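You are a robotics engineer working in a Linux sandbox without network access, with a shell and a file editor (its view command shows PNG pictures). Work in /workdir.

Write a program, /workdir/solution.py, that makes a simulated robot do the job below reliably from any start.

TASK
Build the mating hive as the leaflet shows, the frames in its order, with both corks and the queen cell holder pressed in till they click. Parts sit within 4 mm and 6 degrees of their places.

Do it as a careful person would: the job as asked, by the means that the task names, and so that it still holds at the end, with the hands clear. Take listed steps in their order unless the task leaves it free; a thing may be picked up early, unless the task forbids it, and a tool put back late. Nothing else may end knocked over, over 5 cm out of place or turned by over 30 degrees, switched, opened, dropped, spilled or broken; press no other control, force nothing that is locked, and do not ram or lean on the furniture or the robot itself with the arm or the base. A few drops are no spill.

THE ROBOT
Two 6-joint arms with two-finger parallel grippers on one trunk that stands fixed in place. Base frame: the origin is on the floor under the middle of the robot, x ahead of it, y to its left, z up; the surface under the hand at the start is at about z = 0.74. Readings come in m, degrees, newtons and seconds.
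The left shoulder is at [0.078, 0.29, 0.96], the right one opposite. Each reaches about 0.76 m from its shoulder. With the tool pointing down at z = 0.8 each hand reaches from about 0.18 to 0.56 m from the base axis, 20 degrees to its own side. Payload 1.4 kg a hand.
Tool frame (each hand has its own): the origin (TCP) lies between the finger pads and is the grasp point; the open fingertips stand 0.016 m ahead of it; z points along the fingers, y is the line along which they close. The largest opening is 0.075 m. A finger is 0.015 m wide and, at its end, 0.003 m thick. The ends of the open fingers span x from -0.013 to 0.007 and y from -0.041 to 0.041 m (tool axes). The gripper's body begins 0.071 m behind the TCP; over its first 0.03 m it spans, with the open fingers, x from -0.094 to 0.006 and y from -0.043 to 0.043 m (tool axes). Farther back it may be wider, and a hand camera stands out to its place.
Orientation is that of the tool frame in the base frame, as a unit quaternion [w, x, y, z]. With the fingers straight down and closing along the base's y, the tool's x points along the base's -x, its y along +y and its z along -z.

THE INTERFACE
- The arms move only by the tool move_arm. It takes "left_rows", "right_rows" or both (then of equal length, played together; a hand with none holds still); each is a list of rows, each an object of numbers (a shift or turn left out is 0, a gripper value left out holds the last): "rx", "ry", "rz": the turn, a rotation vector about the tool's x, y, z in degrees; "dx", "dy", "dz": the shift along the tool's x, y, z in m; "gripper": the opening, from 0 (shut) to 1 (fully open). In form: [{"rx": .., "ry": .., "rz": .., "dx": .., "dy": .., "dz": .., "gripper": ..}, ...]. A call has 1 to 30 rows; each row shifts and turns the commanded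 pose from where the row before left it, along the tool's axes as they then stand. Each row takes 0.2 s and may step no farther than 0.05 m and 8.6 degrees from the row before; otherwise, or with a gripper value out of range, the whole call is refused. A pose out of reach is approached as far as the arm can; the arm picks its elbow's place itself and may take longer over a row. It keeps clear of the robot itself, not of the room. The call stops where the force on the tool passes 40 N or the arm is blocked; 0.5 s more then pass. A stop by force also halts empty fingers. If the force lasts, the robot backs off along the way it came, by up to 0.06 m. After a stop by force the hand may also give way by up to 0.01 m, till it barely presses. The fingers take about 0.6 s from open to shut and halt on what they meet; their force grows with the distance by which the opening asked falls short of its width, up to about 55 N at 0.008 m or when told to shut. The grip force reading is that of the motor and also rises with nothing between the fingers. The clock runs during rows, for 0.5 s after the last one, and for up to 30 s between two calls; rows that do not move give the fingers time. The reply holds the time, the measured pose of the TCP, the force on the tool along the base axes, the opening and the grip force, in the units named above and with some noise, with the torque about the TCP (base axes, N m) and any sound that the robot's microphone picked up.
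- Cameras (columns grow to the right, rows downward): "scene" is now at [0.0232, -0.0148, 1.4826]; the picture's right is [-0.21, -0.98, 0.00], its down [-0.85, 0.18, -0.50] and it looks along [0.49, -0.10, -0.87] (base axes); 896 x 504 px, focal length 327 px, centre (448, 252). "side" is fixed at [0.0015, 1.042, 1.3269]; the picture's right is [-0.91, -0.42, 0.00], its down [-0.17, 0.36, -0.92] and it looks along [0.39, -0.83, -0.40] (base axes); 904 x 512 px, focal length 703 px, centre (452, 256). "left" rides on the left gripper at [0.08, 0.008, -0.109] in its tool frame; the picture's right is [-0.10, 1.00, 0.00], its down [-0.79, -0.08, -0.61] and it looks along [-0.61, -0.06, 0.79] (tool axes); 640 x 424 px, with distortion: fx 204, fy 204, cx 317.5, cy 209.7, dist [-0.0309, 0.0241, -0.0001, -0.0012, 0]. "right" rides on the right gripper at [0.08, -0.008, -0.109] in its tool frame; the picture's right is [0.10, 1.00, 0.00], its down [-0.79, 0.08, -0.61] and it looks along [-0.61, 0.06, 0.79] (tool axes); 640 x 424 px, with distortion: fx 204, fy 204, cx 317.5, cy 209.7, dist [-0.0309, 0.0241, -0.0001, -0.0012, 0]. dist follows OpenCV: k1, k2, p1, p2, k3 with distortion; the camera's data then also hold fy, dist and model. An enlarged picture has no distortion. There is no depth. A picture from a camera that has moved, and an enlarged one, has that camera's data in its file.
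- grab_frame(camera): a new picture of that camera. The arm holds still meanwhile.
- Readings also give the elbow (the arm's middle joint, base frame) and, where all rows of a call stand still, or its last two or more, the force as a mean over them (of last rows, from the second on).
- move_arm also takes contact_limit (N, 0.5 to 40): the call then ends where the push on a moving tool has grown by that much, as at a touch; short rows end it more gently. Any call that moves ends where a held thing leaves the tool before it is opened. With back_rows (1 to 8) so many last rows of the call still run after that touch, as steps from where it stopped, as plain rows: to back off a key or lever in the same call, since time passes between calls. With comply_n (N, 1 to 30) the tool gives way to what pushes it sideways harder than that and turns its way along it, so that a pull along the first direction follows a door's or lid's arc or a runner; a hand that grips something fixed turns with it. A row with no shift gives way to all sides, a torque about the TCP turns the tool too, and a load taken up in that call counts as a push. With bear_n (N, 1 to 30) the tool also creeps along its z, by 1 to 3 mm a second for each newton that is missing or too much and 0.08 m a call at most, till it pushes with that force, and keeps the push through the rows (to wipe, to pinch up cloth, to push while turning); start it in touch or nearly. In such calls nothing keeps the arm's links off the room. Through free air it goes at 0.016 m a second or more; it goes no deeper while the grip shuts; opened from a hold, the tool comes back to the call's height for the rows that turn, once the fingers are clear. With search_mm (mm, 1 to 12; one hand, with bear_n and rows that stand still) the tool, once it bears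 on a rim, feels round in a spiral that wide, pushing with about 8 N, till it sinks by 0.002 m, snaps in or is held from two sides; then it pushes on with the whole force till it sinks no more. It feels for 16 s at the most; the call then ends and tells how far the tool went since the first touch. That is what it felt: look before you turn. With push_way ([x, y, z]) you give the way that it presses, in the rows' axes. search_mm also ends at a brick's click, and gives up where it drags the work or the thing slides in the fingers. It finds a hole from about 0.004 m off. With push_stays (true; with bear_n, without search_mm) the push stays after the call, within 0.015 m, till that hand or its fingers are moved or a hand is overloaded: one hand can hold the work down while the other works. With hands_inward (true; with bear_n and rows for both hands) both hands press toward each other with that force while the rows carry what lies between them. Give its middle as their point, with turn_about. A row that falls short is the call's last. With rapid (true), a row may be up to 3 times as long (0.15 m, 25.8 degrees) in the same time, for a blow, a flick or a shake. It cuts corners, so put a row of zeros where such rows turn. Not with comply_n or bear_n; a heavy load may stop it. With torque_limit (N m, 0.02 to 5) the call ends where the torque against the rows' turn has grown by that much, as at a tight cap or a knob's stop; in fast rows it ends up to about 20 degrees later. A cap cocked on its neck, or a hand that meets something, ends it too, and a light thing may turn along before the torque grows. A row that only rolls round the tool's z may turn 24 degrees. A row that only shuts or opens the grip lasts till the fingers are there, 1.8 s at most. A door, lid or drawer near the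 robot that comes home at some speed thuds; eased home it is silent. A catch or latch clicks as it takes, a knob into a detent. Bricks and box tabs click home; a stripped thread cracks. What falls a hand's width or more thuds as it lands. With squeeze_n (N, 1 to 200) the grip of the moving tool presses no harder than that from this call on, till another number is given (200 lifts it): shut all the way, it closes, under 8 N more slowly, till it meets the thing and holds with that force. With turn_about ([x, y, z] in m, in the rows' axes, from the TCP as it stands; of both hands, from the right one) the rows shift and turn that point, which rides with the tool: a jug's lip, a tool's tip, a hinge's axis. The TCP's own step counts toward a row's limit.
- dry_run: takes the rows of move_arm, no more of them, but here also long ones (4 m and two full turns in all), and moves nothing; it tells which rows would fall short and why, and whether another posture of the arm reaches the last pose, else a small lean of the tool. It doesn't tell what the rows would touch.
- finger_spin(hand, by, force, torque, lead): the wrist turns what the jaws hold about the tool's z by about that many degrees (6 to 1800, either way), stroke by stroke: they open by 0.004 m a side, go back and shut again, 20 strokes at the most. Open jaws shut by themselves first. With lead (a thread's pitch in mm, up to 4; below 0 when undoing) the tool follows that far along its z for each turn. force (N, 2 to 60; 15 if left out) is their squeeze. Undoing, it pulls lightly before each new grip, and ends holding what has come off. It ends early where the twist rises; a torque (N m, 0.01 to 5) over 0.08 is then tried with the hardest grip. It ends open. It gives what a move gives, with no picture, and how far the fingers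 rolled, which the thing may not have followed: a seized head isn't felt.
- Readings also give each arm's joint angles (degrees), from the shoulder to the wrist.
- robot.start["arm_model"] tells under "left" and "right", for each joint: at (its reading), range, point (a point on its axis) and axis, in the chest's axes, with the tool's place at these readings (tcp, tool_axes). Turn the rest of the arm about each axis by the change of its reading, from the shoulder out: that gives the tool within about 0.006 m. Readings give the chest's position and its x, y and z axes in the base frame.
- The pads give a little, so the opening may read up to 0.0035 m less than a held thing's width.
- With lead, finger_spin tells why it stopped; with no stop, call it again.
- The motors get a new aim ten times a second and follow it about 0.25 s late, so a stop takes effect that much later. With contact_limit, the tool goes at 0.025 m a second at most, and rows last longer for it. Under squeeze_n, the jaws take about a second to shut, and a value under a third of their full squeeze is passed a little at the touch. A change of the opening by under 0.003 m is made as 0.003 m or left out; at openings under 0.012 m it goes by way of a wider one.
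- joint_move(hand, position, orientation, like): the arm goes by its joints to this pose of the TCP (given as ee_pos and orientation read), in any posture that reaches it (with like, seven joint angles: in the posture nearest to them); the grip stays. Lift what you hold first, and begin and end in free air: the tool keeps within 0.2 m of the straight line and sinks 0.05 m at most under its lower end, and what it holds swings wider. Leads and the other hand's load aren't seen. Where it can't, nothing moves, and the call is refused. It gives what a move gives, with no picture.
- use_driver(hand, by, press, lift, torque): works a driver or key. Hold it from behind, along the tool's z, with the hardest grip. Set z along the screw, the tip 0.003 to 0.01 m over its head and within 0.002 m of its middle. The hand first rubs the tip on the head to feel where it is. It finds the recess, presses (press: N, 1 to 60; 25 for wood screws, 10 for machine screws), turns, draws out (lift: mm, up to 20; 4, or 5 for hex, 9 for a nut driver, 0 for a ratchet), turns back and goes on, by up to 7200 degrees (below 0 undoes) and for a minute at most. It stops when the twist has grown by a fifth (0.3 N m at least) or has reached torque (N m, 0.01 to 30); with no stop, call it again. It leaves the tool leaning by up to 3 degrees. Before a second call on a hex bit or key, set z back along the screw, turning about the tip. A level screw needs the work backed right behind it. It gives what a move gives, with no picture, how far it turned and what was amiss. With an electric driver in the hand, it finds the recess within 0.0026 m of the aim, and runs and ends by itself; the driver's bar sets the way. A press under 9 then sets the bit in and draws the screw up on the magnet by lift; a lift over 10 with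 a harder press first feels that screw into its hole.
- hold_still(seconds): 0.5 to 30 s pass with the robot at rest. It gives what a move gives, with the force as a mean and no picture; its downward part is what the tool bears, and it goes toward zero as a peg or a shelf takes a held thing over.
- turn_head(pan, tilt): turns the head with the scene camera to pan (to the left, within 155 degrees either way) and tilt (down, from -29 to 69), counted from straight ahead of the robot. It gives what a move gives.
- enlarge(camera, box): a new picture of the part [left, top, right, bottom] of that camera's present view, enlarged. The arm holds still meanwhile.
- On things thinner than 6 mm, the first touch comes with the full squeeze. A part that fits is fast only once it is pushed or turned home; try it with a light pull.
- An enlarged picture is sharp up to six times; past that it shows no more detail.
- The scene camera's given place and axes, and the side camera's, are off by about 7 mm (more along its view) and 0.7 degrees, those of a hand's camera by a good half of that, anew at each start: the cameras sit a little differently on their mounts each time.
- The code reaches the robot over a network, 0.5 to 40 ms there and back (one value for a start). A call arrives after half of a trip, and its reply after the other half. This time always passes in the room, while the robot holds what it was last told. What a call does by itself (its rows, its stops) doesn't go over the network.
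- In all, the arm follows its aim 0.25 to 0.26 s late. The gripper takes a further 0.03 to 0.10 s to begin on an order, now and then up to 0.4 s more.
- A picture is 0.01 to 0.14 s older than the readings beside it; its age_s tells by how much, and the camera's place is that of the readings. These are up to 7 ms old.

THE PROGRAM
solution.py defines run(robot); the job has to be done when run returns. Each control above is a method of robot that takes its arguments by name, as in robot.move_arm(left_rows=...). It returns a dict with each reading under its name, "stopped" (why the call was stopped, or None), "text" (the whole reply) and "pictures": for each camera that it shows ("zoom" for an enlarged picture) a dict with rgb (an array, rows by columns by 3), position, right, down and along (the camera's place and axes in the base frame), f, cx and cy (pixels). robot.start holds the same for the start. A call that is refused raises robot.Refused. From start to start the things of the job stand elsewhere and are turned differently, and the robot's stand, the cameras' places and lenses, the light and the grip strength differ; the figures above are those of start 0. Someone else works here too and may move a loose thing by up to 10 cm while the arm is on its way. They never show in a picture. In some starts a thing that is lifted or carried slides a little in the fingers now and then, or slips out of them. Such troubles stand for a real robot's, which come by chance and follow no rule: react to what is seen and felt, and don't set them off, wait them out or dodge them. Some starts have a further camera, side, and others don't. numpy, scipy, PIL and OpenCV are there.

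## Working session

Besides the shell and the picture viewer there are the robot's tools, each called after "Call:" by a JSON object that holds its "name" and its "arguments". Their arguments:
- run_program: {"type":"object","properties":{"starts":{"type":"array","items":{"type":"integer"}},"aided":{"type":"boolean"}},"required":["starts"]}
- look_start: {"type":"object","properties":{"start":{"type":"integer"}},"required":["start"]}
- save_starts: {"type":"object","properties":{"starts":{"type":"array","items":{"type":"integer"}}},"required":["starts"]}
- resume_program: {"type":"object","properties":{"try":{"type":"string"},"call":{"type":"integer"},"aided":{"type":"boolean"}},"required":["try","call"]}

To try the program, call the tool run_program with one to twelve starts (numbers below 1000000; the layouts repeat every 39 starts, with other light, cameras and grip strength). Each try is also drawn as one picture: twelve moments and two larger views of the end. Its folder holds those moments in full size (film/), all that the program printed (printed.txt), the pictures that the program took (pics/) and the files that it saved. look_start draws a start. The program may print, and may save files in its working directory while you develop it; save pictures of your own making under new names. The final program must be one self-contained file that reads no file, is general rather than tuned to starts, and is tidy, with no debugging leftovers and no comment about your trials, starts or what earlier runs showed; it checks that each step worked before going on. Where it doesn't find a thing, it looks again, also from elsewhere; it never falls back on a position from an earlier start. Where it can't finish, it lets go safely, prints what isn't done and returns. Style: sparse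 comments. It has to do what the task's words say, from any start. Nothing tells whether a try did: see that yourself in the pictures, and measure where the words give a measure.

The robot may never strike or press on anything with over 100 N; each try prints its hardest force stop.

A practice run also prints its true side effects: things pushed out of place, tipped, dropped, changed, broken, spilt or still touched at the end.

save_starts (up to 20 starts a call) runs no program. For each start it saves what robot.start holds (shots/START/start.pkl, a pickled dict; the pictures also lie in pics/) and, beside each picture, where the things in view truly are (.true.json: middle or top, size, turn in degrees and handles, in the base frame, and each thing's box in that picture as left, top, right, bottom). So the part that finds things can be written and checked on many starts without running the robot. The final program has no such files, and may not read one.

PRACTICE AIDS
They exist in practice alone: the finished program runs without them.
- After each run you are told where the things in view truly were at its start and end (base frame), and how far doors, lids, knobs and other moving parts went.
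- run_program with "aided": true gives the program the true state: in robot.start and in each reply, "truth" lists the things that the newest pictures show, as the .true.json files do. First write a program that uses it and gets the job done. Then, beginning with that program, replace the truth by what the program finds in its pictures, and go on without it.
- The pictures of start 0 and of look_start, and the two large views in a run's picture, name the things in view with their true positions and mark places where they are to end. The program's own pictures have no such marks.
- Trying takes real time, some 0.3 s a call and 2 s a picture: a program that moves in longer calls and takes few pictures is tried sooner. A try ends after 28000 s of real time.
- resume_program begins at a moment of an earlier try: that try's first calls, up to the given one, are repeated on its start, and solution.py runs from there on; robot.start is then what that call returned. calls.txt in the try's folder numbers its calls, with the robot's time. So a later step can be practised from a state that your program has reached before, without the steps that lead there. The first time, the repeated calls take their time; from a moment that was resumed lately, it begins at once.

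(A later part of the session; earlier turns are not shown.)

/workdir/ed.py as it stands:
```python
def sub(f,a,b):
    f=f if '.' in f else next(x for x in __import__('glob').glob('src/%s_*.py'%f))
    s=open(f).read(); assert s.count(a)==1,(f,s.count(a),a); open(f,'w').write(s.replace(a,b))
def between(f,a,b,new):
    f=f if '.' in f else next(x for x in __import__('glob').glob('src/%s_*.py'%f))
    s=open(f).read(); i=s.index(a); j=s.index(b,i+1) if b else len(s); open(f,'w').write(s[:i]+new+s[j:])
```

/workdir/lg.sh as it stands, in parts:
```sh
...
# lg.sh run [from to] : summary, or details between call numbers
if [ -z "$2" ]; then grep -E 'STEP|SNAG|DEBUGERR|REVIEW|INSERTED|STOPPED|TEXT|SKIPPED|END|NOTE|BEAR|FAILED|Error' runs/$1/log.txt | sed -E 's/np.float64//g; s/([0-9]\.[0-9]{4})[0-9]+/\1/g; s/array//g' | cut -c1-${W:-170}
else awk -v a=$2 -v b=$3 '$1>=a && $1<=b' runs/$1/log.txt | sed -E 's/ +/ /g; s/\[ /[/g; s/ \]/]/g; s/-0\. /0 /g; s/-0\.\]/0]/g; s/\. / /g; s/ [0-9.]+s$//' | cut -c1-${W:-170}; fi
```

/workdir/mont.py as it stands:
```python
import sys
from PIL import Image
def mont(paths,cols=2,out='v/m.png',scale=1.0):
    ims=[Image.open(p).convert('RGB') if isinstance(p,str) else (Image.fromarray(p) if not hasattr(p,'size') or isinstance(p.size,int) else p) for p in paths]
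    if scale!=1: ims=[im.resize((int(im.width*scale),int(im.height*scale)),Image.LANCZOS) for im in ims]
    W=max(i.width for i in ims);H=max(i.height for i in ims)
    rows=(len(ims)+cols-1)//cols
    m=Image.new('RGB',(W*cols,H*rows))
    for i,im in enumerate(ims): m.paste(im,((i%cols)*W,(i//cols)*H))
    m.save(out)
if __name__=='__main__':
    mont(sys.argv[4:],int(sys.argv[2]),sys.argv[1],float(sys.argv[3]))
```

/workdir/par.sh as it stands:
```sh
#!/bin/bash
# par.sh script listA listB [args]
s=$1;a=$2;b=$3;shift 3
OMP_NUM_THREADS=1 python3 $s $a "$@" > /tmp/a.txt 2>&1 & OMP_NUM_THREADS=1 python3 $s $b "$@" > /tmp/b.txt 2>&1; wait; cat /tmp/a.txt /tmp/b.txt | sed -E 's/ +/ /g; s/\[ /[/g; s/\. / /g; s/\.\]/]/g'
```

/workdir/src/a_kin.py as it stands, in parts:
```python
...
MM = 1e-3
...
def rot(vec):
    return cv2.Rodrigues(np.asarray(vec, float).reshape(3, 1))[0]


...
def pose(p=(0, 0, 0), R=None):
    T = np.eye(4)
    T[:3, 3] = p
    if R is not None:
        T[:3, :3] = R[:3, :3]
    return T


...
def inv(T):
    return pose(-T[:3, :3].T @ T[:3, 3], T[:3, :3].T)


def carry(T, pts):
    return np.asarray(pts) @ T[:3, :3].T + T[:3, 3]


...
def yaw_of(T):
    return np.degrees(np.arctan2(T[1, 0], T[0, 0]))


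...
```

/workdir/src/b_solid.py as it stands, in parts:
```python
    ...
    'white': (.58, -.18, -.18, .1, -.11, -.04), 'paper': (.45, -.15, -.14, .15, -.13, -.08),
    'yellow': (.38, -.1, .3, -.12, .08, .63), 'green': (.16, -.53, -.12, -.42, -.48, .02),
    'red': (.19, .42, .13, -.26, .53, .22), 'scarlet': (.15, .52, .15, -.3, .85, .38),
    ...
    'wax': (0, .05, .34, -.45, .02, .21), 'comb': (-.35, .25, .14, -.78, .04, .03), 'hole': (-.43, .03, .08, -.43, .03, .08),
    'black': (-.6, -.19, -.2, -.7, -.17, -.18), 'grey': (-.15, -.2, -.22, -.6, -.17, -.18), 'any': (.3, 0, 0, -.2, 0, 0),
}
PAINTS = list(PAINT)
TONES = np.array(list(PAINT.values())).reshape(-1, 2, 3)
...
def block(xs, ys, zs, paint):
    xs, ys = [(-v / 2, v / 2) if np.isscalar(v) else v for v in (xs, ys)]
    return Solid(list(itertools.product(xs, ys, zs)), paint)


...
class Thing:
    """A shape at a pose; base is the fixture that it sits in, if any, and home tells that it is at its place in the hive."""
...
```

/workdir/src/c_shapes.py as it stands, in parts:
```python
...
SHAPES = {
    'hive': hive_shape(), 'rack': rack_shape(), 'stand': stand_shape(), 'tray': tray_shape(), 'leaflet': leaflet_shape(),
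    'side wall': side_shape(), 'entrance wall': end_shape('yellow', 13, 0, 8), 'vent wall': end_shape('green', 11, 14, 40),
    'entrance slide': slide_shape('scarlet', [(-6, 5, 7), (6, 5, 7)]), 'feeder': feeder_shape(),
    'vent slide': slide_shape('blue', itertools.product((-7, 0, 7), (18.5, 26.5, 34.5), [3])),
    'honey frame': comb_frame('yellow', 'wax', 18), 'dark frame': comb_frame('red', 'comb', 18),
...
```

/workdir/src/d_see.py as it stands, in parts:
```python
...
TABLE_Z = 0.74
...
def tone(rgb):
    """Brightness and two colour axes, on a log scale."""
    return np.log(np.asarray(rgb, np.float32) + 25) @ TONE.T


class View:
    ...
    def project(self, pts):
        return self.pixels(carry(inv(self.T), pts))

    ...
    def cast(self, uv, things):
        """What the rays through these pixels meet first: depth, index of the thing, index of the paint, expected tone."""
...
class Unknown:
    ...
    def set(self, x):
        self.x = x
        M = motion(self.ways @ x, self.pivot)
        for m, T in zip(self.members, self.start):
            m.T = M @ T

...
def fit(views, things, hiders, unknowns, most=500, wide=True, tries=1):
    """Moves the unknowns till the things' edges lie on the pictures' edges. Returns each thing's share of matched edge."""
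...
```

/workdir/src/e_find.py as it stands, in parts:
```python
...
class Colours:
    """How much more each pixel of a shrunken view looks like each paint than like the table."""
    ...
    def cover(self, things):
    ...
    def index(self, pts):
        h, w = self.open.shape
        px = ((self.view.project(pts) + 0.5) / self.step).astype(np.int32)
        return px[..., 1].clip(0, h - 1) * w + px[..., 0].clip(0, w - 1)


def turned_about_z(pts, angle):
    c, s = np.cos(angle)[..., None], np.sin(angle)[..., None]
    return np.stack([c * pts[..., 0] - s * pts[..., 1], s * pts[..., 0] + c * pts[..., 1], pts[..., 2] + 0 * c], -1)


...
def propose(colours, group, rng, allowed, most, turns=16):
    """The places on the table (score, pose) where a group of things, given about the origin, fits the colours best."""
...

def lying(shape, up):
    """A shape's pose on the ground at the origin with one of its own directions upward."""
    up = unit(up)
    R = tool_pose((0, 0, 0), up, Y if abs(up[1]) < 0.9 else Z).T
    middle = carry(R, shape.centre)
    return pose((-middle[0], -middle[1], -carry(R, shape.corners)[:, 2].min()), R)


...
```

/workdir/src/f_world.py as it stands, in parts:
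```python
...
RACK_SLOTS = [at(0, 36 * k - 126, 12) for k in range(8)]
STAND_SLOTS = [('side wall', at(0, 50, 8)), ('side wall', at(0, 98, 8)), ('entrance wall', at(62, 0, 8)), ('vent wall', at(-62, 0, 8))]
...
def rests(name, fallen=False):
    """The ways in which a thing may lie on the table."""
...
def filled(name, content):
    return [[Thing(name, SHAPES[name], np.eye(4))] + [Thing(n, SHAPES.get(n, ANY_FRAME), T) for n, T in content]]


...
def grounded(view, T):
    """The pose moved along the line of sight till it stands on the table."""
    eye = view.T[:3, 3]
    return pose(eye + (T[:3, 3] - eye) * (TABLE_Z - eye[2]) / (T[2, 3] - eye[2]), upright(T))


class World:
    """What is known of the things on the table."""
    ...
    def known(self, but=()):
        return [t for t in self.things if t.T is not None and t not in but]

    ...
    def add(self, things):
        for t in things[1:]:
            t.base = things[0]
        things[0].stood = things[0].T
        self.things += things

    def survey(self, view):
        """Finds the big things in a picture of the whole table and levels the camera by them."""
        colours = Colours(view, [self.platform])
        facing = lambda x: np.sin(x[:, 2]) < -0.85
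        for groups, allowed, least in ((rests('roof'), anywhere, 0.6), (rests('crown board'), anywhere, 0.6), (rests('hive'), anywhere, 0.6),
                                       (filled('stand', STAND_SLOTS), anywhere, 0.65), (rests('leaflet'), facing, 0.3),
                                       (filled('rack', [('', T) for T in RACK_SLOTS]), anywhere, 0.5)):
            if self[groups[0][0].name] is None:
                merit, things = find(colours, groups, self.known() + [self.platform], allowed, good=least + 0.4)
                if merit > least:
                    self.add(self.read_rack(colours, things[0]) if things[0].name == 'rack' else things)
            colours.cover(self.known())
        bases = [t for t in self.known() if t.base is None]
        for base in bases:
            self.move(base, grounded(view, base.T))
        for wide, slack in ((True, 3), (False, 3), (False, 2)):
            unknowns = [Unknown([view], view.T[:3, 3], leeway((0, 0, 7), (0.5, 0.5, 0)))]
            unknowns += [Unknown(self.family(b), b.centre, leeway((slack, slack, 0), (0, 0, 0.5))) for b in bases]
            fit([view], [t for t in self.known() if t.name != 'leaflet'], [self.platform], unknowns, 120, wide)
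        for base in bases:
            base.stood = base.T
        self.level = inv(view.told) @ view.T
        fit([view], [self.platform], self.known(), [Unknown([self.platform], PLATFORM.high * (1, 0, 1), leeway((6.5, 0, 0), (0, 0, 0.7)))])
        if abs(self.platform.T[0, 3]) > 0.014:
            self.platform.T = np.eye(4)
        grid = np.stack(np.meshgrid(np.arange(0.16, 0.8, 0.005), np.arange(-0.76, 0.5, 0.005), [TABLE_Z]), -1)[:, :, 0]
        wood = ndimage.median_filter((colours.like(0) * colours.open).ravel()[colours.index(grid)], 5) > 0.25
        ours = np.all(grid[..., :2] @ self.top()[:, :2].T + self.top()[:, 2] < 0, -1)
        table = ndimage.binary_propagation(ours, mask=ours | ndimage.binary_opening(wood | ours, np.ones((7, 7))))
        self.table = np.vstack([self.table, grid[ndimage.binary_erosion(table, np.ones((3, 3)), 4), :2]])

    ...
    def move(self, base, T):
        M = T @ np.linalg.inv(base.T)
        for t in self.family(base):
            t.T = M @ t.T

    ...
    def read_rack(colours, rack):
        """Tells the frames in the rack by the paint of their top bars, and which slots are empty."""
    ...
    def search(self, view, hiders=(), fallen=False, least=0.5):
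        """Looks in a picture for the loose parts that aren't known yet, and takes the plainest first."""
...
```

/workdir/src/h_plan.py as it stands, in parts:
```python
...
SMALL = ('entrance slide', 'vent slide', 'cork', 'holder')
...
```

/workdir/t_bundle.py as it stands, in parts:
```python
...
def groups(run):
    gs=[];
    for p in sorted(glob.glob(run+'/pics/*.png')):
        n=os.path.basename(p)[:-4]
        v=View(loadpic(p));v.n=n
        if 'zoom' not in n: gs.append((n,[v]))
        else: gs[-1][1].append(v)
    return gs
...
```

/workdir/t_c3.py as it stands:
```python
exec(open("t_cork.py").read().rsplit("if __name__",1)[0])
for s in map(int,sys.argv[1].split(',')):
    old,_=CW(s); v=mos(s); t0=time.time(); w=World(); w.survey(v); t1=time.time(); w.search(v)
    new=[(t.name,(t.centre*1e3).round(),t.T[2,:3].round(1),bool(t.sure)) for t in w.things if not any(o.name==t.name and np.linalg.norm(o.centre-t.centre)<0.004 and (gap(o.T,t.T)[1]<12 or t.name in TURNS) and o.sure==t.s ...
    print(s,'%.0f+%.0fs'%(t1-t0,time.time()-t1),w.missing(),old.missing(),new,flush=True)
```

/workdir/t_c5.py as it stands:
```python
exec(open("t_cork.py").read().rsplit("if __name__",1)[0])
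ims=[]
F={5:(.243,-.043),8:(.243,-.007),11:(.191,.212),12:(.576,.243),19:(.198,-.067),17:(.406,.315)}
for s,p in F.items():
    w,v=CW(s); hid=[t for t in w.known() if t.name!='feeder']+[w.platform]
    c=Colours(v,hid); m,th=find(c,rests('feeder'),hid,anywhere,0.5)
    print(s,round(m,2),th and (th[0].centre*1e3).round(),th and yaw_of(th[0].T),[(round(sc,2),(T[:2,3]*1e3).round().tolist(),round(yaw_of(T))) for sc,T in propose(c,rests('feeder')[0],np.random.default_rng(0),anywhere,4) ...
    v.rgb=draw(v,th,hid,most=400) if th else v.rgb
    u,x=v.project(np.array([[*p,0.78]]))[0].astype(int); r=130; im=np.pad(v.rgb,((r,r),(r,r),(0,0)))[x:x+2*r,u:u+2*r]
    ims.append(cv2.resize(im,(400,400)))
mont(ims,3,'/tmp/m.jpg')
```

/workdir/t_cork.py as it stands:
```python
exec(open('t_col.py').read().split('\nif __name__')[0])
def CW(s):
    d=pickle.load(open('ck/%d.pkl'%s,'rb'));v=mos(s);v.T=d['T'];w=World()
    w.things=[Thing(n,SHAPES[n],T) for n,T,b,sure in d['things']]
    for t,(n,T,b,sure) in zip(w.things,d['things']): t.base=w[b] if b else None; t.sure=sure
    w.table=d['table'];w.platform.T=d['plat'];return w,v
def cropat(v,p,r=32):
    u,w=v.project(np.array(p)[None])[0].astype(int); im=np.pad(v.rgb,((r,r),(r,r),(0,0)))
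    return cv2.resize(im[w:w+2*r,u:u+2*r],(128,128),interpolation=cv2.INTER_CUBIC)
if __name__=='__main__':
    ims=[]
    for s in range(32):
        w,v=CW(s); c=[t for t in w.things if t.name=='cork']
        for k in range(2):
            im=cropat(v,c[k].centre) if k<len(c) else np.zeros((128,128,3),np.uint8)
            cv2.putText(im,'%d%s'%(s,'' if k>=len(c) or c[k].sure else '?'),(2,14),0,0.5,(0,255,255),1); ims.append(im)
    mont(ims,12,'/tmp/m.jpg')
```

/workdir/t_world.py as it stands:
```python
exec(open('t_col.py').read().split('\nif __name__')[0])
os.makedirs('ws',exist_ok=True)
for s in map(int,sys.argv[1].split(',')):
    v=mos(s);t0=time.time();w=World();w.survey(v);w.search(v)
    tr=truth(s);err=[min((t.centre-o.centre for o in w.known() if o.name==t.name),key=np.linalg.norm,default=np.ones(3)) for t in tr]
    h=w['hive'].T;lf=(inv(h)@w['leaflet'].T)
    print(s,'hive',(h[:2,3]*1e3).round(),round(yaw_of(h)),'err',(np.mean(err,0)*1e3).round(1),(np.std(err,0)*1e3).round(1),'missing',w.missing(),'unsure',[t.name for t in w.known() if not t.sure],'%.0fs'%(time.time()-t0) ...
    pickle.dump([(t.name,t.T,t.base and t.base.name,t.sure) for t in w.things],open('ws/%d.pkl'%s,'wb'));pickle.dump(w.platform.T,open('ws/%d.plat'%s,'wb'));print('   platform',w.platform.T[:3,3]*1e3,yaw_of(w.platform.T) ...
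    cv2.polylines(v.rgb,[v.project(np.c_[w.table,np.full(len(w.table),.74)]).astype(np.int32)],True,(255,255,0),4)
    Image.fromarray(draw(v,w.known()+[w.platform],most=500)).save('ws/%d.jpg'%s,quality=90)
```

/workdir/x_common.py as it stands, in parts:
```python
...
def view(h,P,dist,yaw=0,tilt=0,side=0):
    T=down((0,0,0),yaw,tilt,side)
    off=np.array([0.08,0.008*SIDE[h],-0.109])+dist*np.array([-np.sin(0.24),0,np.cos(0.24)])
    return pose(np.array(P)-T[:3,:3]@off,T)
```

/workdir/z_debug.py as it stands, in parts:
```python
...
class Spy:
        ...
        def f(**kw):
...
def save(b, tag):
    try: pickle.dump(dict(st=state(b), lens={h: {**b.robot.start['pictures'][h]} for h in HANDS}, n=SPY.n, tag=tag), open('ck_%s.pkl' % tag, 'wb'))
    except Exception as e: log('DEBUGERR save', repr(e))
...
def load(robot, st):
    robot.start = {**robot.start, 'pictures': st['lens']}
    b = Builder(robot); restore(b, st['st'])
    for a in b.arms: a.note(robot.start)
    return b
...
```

View /tmp/m.jpg

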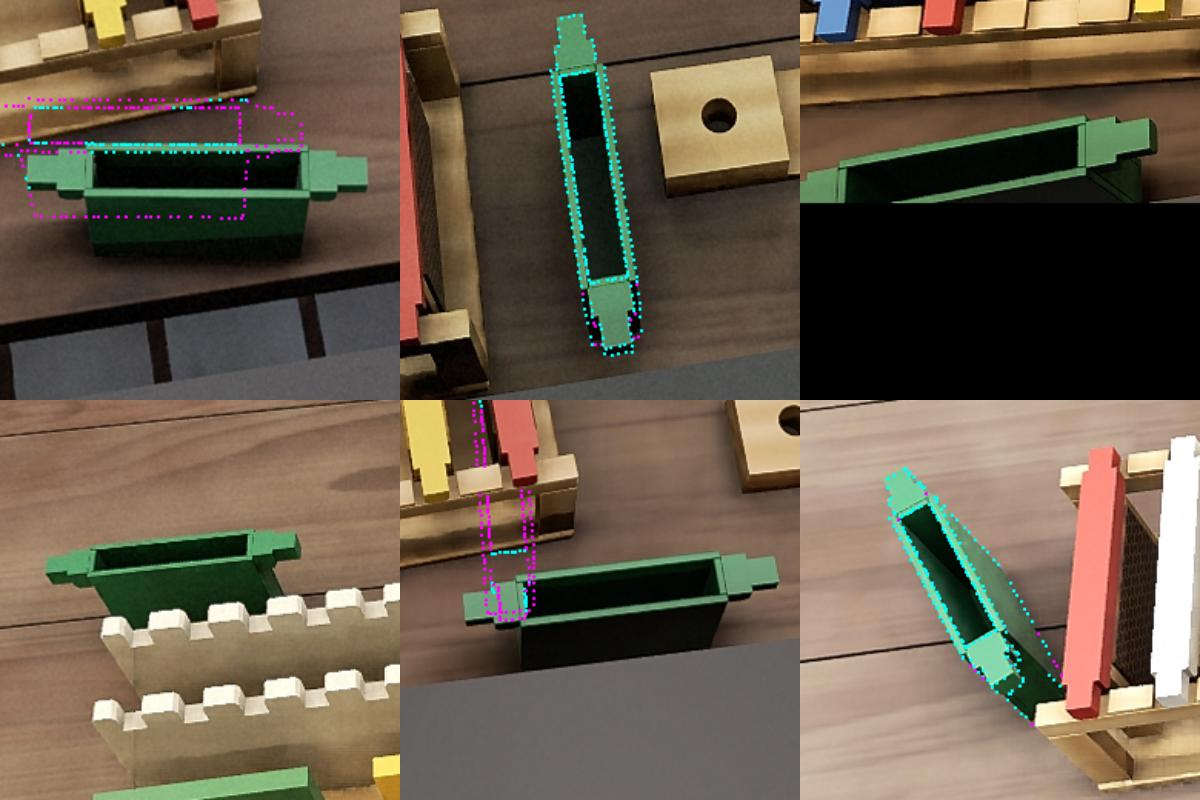

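```bash
cd /workdir && grep -n "feeder" -B1 -A4 src/c_shapes.py | head -40; cat > t_c6.py <<'E'
exec(open("t_cork.py").read().rsplit("if __name__",1)[0])
for s in (1,8,10,14,15,16,18,24,28,30,0,2,20):
    w,v=CW(s); f=w['feeder']; c=Colours(v,[t for t in w.known() if t is not f]+[w.platform])
    uv=c.uv.reshape(-1,2); px=v.project(f.corners); m=np.all((uv>px.min(0))&(uv<px.max(0)),1)
    d,who,paint,tn=v.cast(uv[m],[f]+w.known([f])+[w.platform]); T=c.tone.reshape(-1,3)[m]
    g=PAINTS.index('green');top=np.abs(tn-TONES[g,0]).max(1)<0.02
    print(s,*[(k.sum(),np.median(T[k],0)) if k.sum()>5 else '-' for k in ((who==0)&(paint==g)&top,(who==0)&(paint==g)&~top,(who==0)&(paint!=g))])
E
python3 t_c6.py | sed 's/np.int64//g; s/array//g'
```

```text
55-
56:def feeder_shape():
57-    return frame_shape('green', [block(78, 14, (0, 3), 'green')] + [
58-        b for s in BOTH for b in (block(span(s, 42, 51), 15, (68, 80), 'green'), block(84, span(s, 7, 10), (0, 80), 'green'),
59-                                  block(span(s, 39, 42), 14, (0, 80), 'green'))], [block(78, 14, (3, 80.05), 'hole')])
60-
--
114-    'side wall': side_shape(), 'entrance wall': end_shape('yellow', 13, 0, 8), 'vent wall': end_shape('green', 11, 14, 40),
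115:    'entrance slide': slide_shape('scarlet', [(-6, 5, 7), (6, 5, 7)]), 'feeder': feeder_shape(),
116-    'vent slide': slide_shape('blue', itertools.product((-7, 0, 7), (18.5, 26.5, 34.5), [3])),
117-    'honey frame': comb_frame('yellow', 'wax', 18), 'dark frame': comb_frame('red', 'comb', 18),
118-    'wax frame': comb_frame('white', 'wax', 3),
119-    'dummy': frame_shape('blue', [block(102, 15, (68, 80), 'blue'), block(88, 8.6, (0, 68), 'blue')]),
1 ((647), ([ 0.26, -0.57, -0.1 ], dtype=float32)) ((1403), ([-0.62, -0.42, -0.  ], dtype=float32)) ((655), ([-0.8 , -0.61, -0.09], dtype=float32))
8 ((374), ([ 0.2 , -0.57, -0.14], dtype=float32)) ((58), ([-0.82, -0.21, -0.14], dtype=float32)) ((377), ([-0.65, -0.38, -0.16], dtype=float32))
10 ((313), ([ 0.15, -0.64, -0.14], dtype=float32)) ((1150), ([-0.32, -0.64, -0.05], dtype=float32)) ((305), ([-0.81, -0.64, -0.12], dtype=float32))
14 ((505), ([ 0.23, -0.58, -0.14], dtype=float32)) ((1343), ([-0.48, -0.53, -0.02], dtype=float32)) ((512), ([-0.83, -0.64, -0.1 ], dtype=float32))
15 ((485), ([ 0.22, -0.54, -0.13], dtype=float32)) ((398), ([-0.29, -0.31, -0.03], dtype=float32)) ((482), ([-0.73, -0.57, -0.12], dtype=float32))
16 ((676), ([ 0.23, -0.51, -0.13], dtype=float32)) ((535), ([-0.77, -0.45, -0.07], dtype=float32)) ((684), ([-0.96, -0.45, -0.17], dtype=float32))
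18 ((707), ([ 0.15, -0.57, -0.16], dtype=float32)) ((2457), ([-0.43, -0.64, -0.05], dtype=float32)) ((717), ([-0.82, -0.75, -0.13], dtype=float32))
24 ((540), ([ 0.17, -0.6 , -0.15], dtype=float32)) ((1486), ([-0.41, -0.59, -0.08], dtype=float32)) ((547), ([-0.82, -0.68, -0.12], dtype=float32))
28 ((529), ([ 0.11, -0.61, -0.12], dtype=float32)) ((1394), ([-0.54, -0.45,  0.04], dtype=float32)) ((535), ([-0.98, -0.5 , -0.1 ], dtype=float32))
30 ((442), ([ 0.34, -0.58, -0.18], dtype=float32)) ((1025), ([-0.34, -0.6 , -0.09], dtype=float32)) ((457), ([-0.83, -0.66, -0.11], dtype=float32))
0 ((413), ([ 0.13, -0.61, -0.15], dtype=float32)) ((654), ([-0.53, -0.15,  0.14], dtype=float32)) ((410), ([-0.95, -0.65, -0.12], dtype=float32))
2 ((625), ([ 0.14, -0.61, -0.13], dtype=float32)) ((768), ([-0.41, -0.12,  0.14], dtype=float32)) ((630), ([-0.89, -0.56, -0.1 ], dtype=float32))
20 ((598), ([ 0.19, -0.61, -0.13], dtype=float32)) ((491), ([-0.3 , -0.09,  0.18], dtype=float32)) ((636), ([-0.74, -0.39, -0.1 ], dtype=float32))
```

```bash
cd /workdir && python3 - <<'E'
from ed import *
sub('b',"'green': (.16, -.53, -.12, -.42, -.48, .02),","'green': (.18, -.56, -.13, -.47, -.48, -.01),")
sub('b',"    'black': (-.6,","    'moss': (-.75, -.56, -.12, -.85, -.52, -.12), 'black': (-.6,")
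sub('c',"[block(78, 14, (3, 80.05), 'hole')]","[block(78, 14, (3, 80.05), 'moss')]")
E
python3 t_c5.py | sed 's/np.float64//g'; sed -n 5,16p src/b_solid.py
```

```text
5 0.91 [244. -41. 777.] -98.3559652679913 [((0.25), [243.0, -38.0], -99), ((0.23), [246.0, -40.0], 84), ((0.11), [306.0, 15.0], -168), ((0.11), [306.0, 22.0], 21)]
8 1.07 [242.  -5. 779.] -178.1178467238631 [((0.35), [244.0, -5.0], 2), ((0.31), [243.0, -5.0], -178), ((0.05), [344.0, -6.0], 176), ((0.03), [778.0, -456.0], -37)]
11 0.97 [195. 213. 779.] -87.5486278945577 [((0.23), [193.0, 212.0], -86), ((0.18), [191.0, 197.0], 132), ((0.05), [166.0, 305.0], -58), ((0.01), [125.0, 152.0], -177)]
12 0.98 [578. 245. 780.] 89.72972846368523 [((0.26), [578.0, 244.0], -89), ((0.2), [578.0, 246.0], 86), ((0.05), [516.0, 188.0], -162), ((0.0), [484.0, 98.0], -151)]
19 0.94 [193. -73. 778.] -91.23067567611886 [((0.13), [249.0, -28.0], 177), ((0.08), [195.0, -105.0], -60), ((0.02), [134.0, -13.0], 162), ((0.0), [118.0, -192.0], 29)]
17 1.04 [405. 325. 776.] 29.19486648895856 [((0.34), [405.0, 324.0], -153), ((0.3), [407.0, 326.0], 27), ((0.09), [345.0, 257.0], -113), ((0.0), [372.0, 173.0], -133)]
# Brightness, red and yellow of each paint against the table top: facing up, and facing sideways.
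PAINT = {
    'table': (0, 0, 0, 0, 0, 0), 'oak': (.19, .07, .18, -.46, .21, .29), 'pine': (.36, -.07, .06, -.25, .06, .17),
    'white': (.58, -.18, -.18, .1, -.11, -.04), 'paper': (.45, -.15, -.14, .15, -.13, -.08),
    'yellow': (.38, -.1, .3, -.12, .08, .63), 'green': (.18, -.56, -.13, -.47, -.48, -.01),
    'red': (.19, .42, .13, -.26, .53, .22), 'scarlet': (.15, .52, .15, -.3, .85, .38),
    'blue': (.25, -.51, -.55, -.45, -.45, -.56), 'slate': (.03, -.3, -.3, -.5, -.23, -.24),
    'ridge': (.01, .23, .16, -.66, .28, .17), 'steel': (.22, -.16, -.13, 0, .01, .13), 'cork': (.32, .02, .16, -.4, .14, .23),
    'knob': (.06, .11, .2, -.5, .21, .29), 'orange': (.28, .12, .36, -.25, .42, .52), 'cell': (.36, -.05, .22, 0, .06, .3),
    'wax': (0, .05, .34, -.45, .02, .21), 'comb': (-.35, .25, .14, -.78, .04, .03), 'hole': (-.43, .03, .08, -.43, .03, .08),
    'moss': (-.75, -.56, -.12, -.85, -.52, -.12), 'black': (-.6, -.19, -.2, -.7, -.17, -.18), 'grey': (-.15, -.2, -.22, -.6, -.17, -.18), 'any': (.3, 0, 0, -.2, 0, 0),
}
```

```bash
cd /workdir && python3 - <<'E'
from ed import *
between('b',"    'wax': (0, .05",'}\n','''    'wax': (0, .05, .34, -.45, .02, .21), 'comb': (-.35, .25, .14, -.78, .04, .03), 'hole': (-.43, .03, .08, -.43, .03, .08),
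    'moss': (-.75, -.56, -.12, -.85, -.52, -.12), 'black': (-.6, -.19, -.2, -.7, -.17, -.18),
    'grey': (-.15, -.2, -.22, -.6, -.17, -.18), 'any': (.3, 0, 0, -.2, 0, 0),
''')
E
sed -i "s/for t in w.things if not any(o.name==t.name/for t in w.things if t.name not in ('rack','leaflet','roof','crown board') and not any(o.name==t.name/" t_c3.py
time ./par.sh t_c3.py 0,1,2,3,4,5,6,7,8,9,10,11,12,13,14,15 27,16,17,18,19,20,21,22,23,24,25,26,28,29,30,31 | sed 's/array//g' | grep -v '\[\] \[\] \[\]'; ./par.sh t_world.py 27 28 | grep -v platform
```

```text
1 6+9s [] [] [('entrance slide', ([208., -87., 756]), ([0 , 1 , -0.2]), True)]
5 4+10s [] ['feeder'] [('feeder', ([243., -41., 780]), ([-0., 0., 1]), True)]
6 6+18s [] [] [('cork', ([350., -282., 751]), ([-0., 0., 1]), True), ('holder', ([696., -219., 750]), ([1 , -0 , 0.1]), True), ('entrance slide', ([382., -383., 746]), ([-0 , 0.9, 0.4]), True)]
7 4+8s [] [] [('vent slide', ([642., -143., 750]), ([0 , 0.9, 0.4]), True)]
8 4+8s ['cork'] [] [('vent slide', ([566., -160., 754]), ([0 , -0.9, 0.3]), True)]
10 6+8s [] [] [('tray', ([370., -204., 757]), ([0., 0., 1]), True), ('vent slide', ([403., -189., 749]), ([-0 , 1 , 0.2]), True)]
11 3+8s [] ['feeder'] [('feeder', ([195., 213., 780]), ([0., 0., 1]), True)]
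12 5+10s [] ['feeder'] [('feeder', ([577., 245., 780]), ([0., 0., 1]), True)]
27 6+8s [] ['cork'] [('cork', ([584., -259., 750]), ([-0., 0., 1]), True), ('cork', ([586., -119., 750]), ([-0., -0., 1]), True)]
17 4+8s [] ['feeder'] [('feeder', ([402., 322., 780]), ([0., -0., 1]), True)]
18 6+10s [] [] [('holder', ([178., -115., 750]), ([1 , -0 , 0.2]), False)]
19 4+7s [] ['feeder'] [('feeder', ([192., -73., 780]), ([0., 0., 1]), True)]
20 4+14s ['holder'] ['holder'] []
21 4+8s [] [] [('holder', ([184., 20., 749]), ([1 , 0 , 0.2]), True)]
24 5+9s ['holder'] ['holder'] []
28 5+25s ['holder'] ['holder'] [('entrance slide', ([294., -196., 751]), ([0 , 0.8, 0.5]), True)]
30 7+26s [] [] [('vent slide', ([418., -162., 750]), ([0.4, 0.9, -0.2]), False)]
27 hive [483 -151] -91 err [4.5 10 -0 ] [3.2 1.3 0.1] missing [] unsure [] 14s
28 hive [434 -230] -90 err [5.6 -9.4 -0.1] [0.7 0.6 0.2] missing ['holder'] unsure [] 28s
real	5m7.395s
user	8m24.552s
sys	0m26.914s
```

```bash
cd /workdir && cat > t_c7.py <<'E'
exec(open("t_cork.py").read().rsplit("if __name__",1)[0])
s=8
old,_=CW(s); print([(t.name,(t.centre*1e3).round(),t.T[2,:3].round(1)) for t in old.things if t.name in SMALL])
v=mos(s); w=World(); w.survey(v)
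_f=find
def find(c,g,*a):
    r=_f(c,g,*a); print(g[0][0].name,round(r[0],2),r[1] and (r[1][0].centre*1e3).round())
    if g[0][0].name=='cork': print([(round(sc,2),(T[:2,3]*1e3).round().tolist()) for sc,T in propose(c,g[0],np.random.default_rng(0),a[1],7)])
    return r
w.search(v)
print((w.table*1e3).round().tolist())
E
python3 t_c7.py | sed 's/np.float64//g; s/array//g'
```

```text
[('vent slide', ([ 567., -161.,  744.]), ([0. , 0.9, 0.3])), ('holder', ([ 221., -203.,  750.]), ([ 1. , -0. ,  0.1])), ('entrance slide', ([ 212., -116.,  746.]), ([-0. ,  0.9,  0.4])), ('cork', ([ 325., -257.,  751.]), ([-0., -0.,  1.])), ('cork', ([566., -54., 751.]), ([0., 0., 1.]))]
vent slide 0.92 [ 566. -160.  754.]
entrance slide 1.05 [ 213. -117.  740.]
feeder 1.07 [242.  -5. 779.]
cork 1.0 [ 326. -257.  749.]
[((0.71), [325.0, -256.0]), ((0.7), [325.0, -256.0]), ((0.7), [326.0, -257.0]), ((0.49), [283.0, -223.0]), ((0.49), [265.0, -253.0]), ((0.48), [263.0, -180.0]), ((0.46), [265.0, -236.0])]
holder 1.2 [ 220. -202.  752.]
tray 1.21 [ 276. -150.  754.]
entrance slide 1.05 [ 213. -117.  740.]
feeder 1.07 [242.  -5. 779.]
cork 1.01 [ 325. -257.  749.]
[((0.7), [326.0, -256.0]), ((0.69), [326.0, -256.0]), ((0.69), [326.0, -256.0]), ((0.68), [326.0, -256.0]), ((0.35), [779.0, 8.0]), ((0.28), [774.0, 28.0]), ((0.28), [689.0, 448.0])]
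holder 1.17 [ 220. -202.  752.]
cork 0.31 [749. 176. 748.]
[((0.3), [778.0, 10.0]), ((0.3), [772.0, 30.0]), ((0.28), [688.0, 446.0]), ((0.26), [693.0, 361.0]), ((0.26), [751.0, 170.0]), ((0.24), [749.0, 151.0]), ((0.24), [752.0, 188.0])]
[[205.0, -605.0], [280.0, -740.0], [745.0, -740.0], [775.0, -735.0], [775.0, -515.0], [740.0, 25.0], [725.0, 85.0], [645.0, 400.0], [615.0, 475.0], [275.0, 475.0], [181.0, 340.0], [180.0, -2.0], [180.0, -12.0]]
```

```bash
cd /workdir && grep -n "leaflet" -A3 src/c_shapes.py; cat t_leaf2.py | head -30; python3 - <<'E'
import json,glob
names=set()
for f in glob.glob('shots/*/pics/*.true.json'):
    for e in json.load(open(f))['things']: names.add(e['name'])
print(names)
E
cat > t_l1.py <<'E'
exec(open("t_cork.py").read().rsplit("if __name__",1)[0])
for s in map(int,sys.argv[1].split(',')):
    v=mos(s); w=World(); w.survey(v); l=w['leaflet']
    if l is None: print(s,'none'); continue
    pickle.dump(l.T,open('ck/leaf%d.pkl'%s,'wb'))
    print(s,((l.T-w['hive'].T)[:2,3]*1e3).round(),round(yaw_of(l.T)),end='; ')
    px=v.project(l.corners); a,b=np.maximum(px.min(0)-50,0).astype(int),(px.max(0)+50).astype(int)
    for so in l.shape.solids:
        cv2.polylines(v.rgb,[cv2.convexHull(v.project(carry(l.T,so.corners)).astype(np.int32))],True,(255,0,255),3)
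    im=cv2.resize(v.rgb[a[1]:b[1],a[0]:b[0]],(260,200),interpolation=cv2.INTER_AREA); cv2.putText(im,str(s),(2,20),0,0.7,(0,255,255),2)
    Image.fromarray(im).save('ck/leaf%02d.png'%s)
E
./par.sh t_l1.py 0,1,2,3,4,5,6,7,8,9,10,11,12,13,14,15 16,17,18,19,20,21,22,23,24,25,26,27,28,29,30,31; python3 mont.py /tmp/m.jpg 7 1 ck/leaf*.png
```

```text
108:def leaflet_shape():
109-    return Shape([beam([(0, 4), (1, 3), (146, 267), (145, 268)], (-210, 210), 'paper')])
110-
111-
--
113:    'hive': hive_shape(), 'rack': rack_shape(), 'stand': stand_shape(), 'tray': tray_shape(), 'leaflet': leaflet_shape(),
114-    'side wall': side_shape(), 'entrance wall': end_shape('yellow', 13, 0, 8), 'vent wall': end_shape('green', 11, 14, 40),
115-    'entrance slide': slide_shape('scarlet', [(-6, 5, 7), (6, 5, 7)]), 'feeder': feeder_shape(),
116-    'vent slide': slide_shape('blue', itertools.product((-7, 0, 7), (18.5, 26.5, 34.5), [3])),
exec(open('dev2.py').read())
import json
th=pickle.load(open('ws/0.pkl','rb')); T=[t[1] for t in th if t[0]=='leaflet'][0]
f='runs/002_start0/pics/010_zoom.png'
j=json.load(open(f[:-4]+'.json')); j['rgb']=np.array(Image.open(f).convert('RGB')); v=View(j)
def P(u,w): return np.array((u,145*w/301,4+264*w/301))
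c=carry(T,np.array([P(-10,110),P(120,110),P(120,0),P(-10,0)])*MM)
uv=v.project(c).astype(np.float32)
W,H=1170,990
im=cv2.warpPerspective(v.rgb,cv2.getPerspectiveTransform(uv,np.float32([(0,0),(W,0),(W,H),(0,H)])),(W,H),flags=cv2.INTER_CUBIC)
im=(255*(im/255.)**0.6).astype(np.uint8)
Image.fromarray(im).save('/tmp/leaf.png')
{'wax sheet frame', 'vent slide', 'dark comb frame', 'entrance wall', 'honey frame', 'vent wall', 'crown board', 'dummy board', 'entrance slide', 'hive roof', 'frame feeder', 'side wall'}
0 [166 -103] -88; 1 [196 58] -91; 2 [189 11] -87; 3 [214 91] -88; 4 [166 34] -97; 5 [158 14] -91; 6 [175 -70] -89; 7 [185 -46] -87; 8 [151 -93] -78; 9 [160 113] -91; 10 [142 -76] -93; 11 [228 -71] -96; 12 [232 28] -93; 13 [197 -88] -77; 14 [219 33] -85; 15 [215 40] -85; 16 [181 66] -88; 17 [186 -110] -96; 18 [189 31] -89; 19 [214 107] -101; 20 [187 -21] -79; 21 [199 -9] -100; 22 [187 64] -89; 23 [155 119] -97; 24 [216 43] -97; 25 [183 -33] -90; 26 [188 16] -84; 27 [167 -28] -89; 28 [185 38] -88; 29 [194 62] -89; 30 [156 14] -93; 31 [167 -59] -94; 
```

View /tmp/m.jpg

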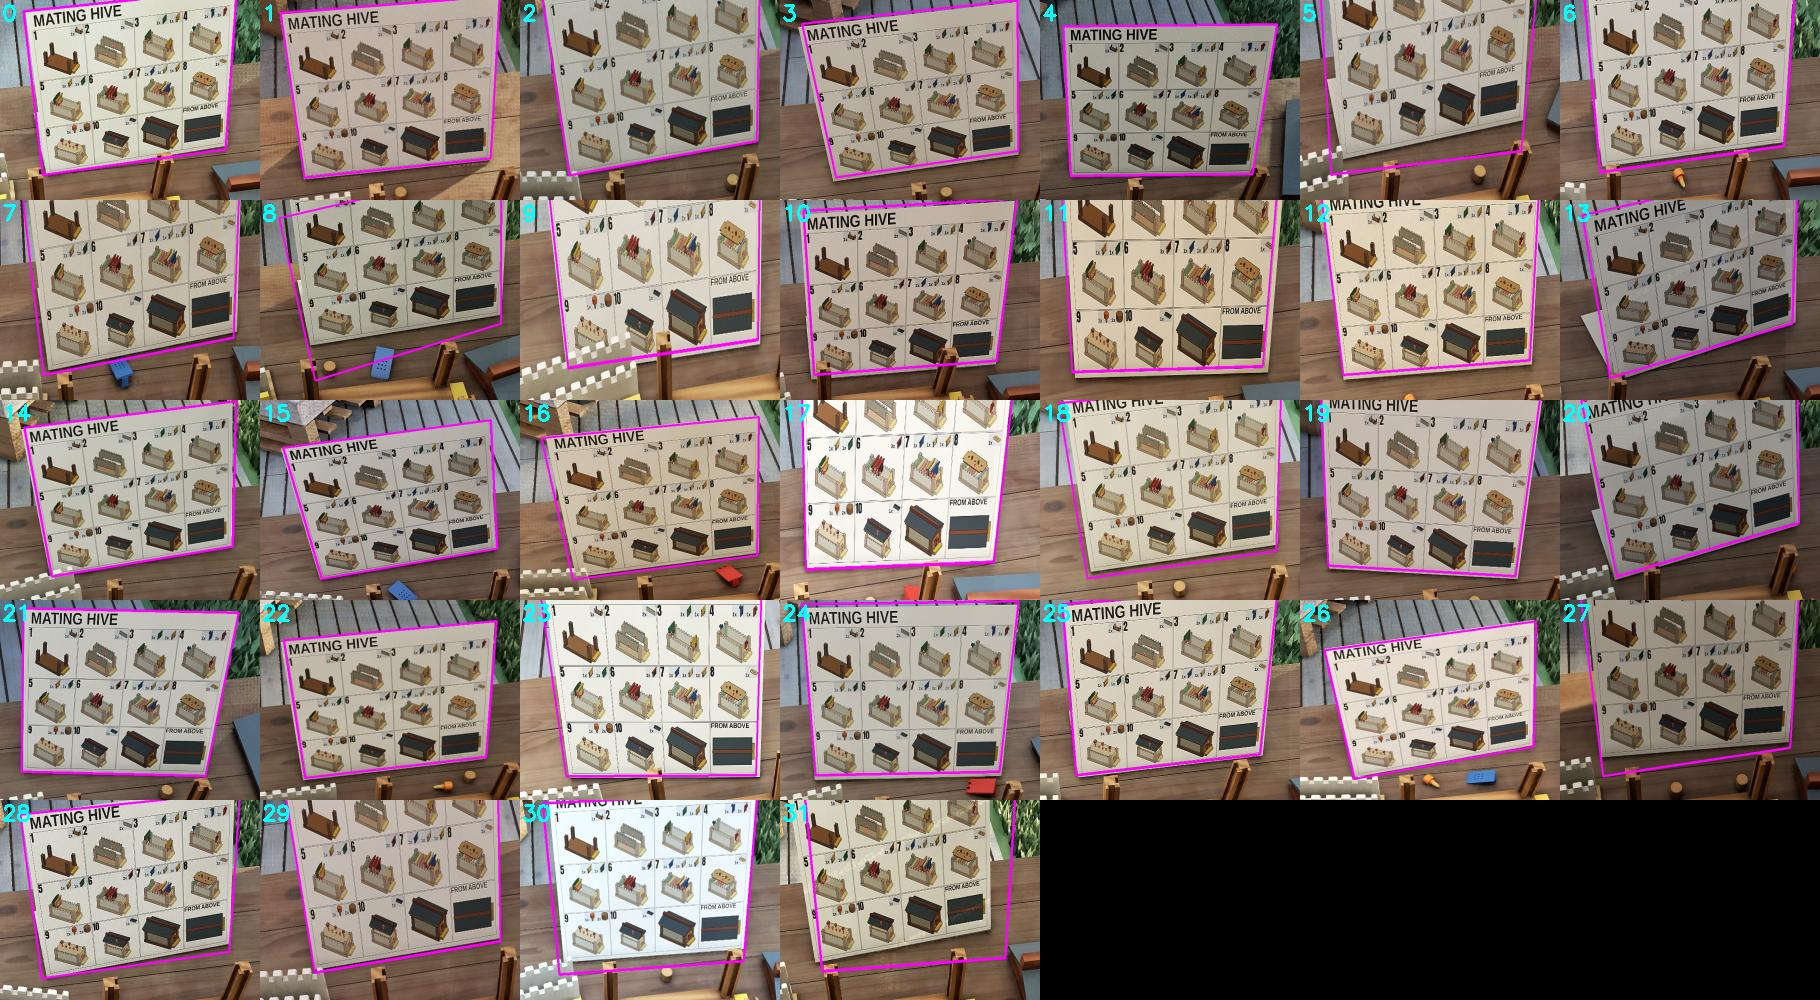

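```bash
cd /workdir && python3 - <<'E'
from ed import *
sub('e','''def lying(shape, up):''','''def find_leaflet(colours):
    """The leaflet's pose on the table: the one with paper just within the sheet's border and none just beyond it."""
    rng = np.random.default_rng(0)
    across, up = rng.uniform((-235, -25), (235, 326), (3000, 2)).T
    beyond = np.maximum(np.abs(across) - 210, np.abs(up - 150.5) - 150.5)
    sheet = np.c_[across, 0.482 * up, 4 + 0.877 * up][beyond > -25] * MM
    weight = (-np.sign(beyond) / (1 + up / 100))[beyond > -25]
    odds = colours.odds(PAINTS.index('paper')).ravel()
    x = rng.uniform((0.5, -0.6, -2.1), (0.95, 0.3, -1), (4000, 3))
    for spread in (0.03, 0.02, 0.01, 0.005, 0.003, 0):
        score = odds[colours.index(turned_about_z(sheet, x[:, 2]) + np.c_[x[:, :2], np.full(len(x), TABLE_Z)][:, None])] @ weight
        x = np.repeat(x[np.argsort(-score)[:20]], 50, 0) + rng.standard_normal((1000, 3)) * spread * (1, 1, 4)
    return pose((*x[0, :2], TABLE_Z), rot(Z * x[0, 2]))


def lying(shape, up):''')
between('f',"        facing = lambda x:","            colours.cover(self.known())\n        bases",'''        for groups, least in ((rests('roof'), 0.6), (rests('crown board'), 0.6), (rests('hive'), 0.6), (filled('stand', STAND_SLOTS), 0.65),
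                              (filled('rack', [('', T) for T in RACK_SLOTS]), 0.5)):
            if self[groups[0][0].name] is None:
                merit, things = find(colours, groups, self.known() + [self.platform], good=least + 0.4)
                if merit > least:
                    self.add(self.read_rack(colours, things[0]) if things[0].name == 'rack' else things)
''')
sub('f',"        bases = [t for t in self.known() if t.base is None]\n        for base in bases:\n            self.move(base, grounded(view, base.T))","        self.things = self.known([self['leaflet']])\n        bases = [t for t in self.known() if t.base is None]\n        for base in bases:\n            self.move(base, grounded(view, base.T))")
sub('f',"fit([view], [t for t in self.known() if t.name != 'leaflet'], [self.platform], unknowns, 120, wide)","fit([view], self.known(), [self.platform], unknowns, 120, wide)")
sub('f',"        self.level = inv(view.told) @ view.T\n","        self.level = inv(view.told) @ view.T\n        self.add([Thing('leaflet', SHAPES['leaflet'], find_leaflet(colours))])\n        colours.cover([self['leaflet']])\n")
E
./par.sh t_l1.py 0,1,2,3,4,5,6,7,8,9,10,11,12,13,14,15 16,17,18,19,20,21,22,23,24,25,26,27,28,29,30,31; python3 mont.py /tmp/m.jpg 8 0.8 ck/leaf*.png
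```

```text
0 [166 -108] -87; 1 [189 58] -91; 2 [185 9] -86; 3 [201 95] -88; 4 [163 33] -96; 5 [201 -11] -87; 6 [186 -72] -89; 7 [191 -56] -87; 8 [202 -94] -87; 9 [145 110] -90; 10 [131 -64] -94; 11 [211 -78] -96; 12 [217 26] -93; 13 [192 -92] -77; 14 [214 38] -86; 15 [207 43] -85; 16 [187 61] -87; 17 [184 -107] -96; 18 [201 23] -88; 19 [202 105] -101; 20 [177 -11] -80; 21 [199 -13] -99; 22 [178 70] -89; 23 [147 111] -96; 24 [201 44] -96; 25 [175 -32] -91; 26 [191 15] -84; 27 [194 -29] -93; 28 [193 33] -86; 29 [198 63] -88; 30 [185 2] -92; 31 [216 -45] -86; 
```

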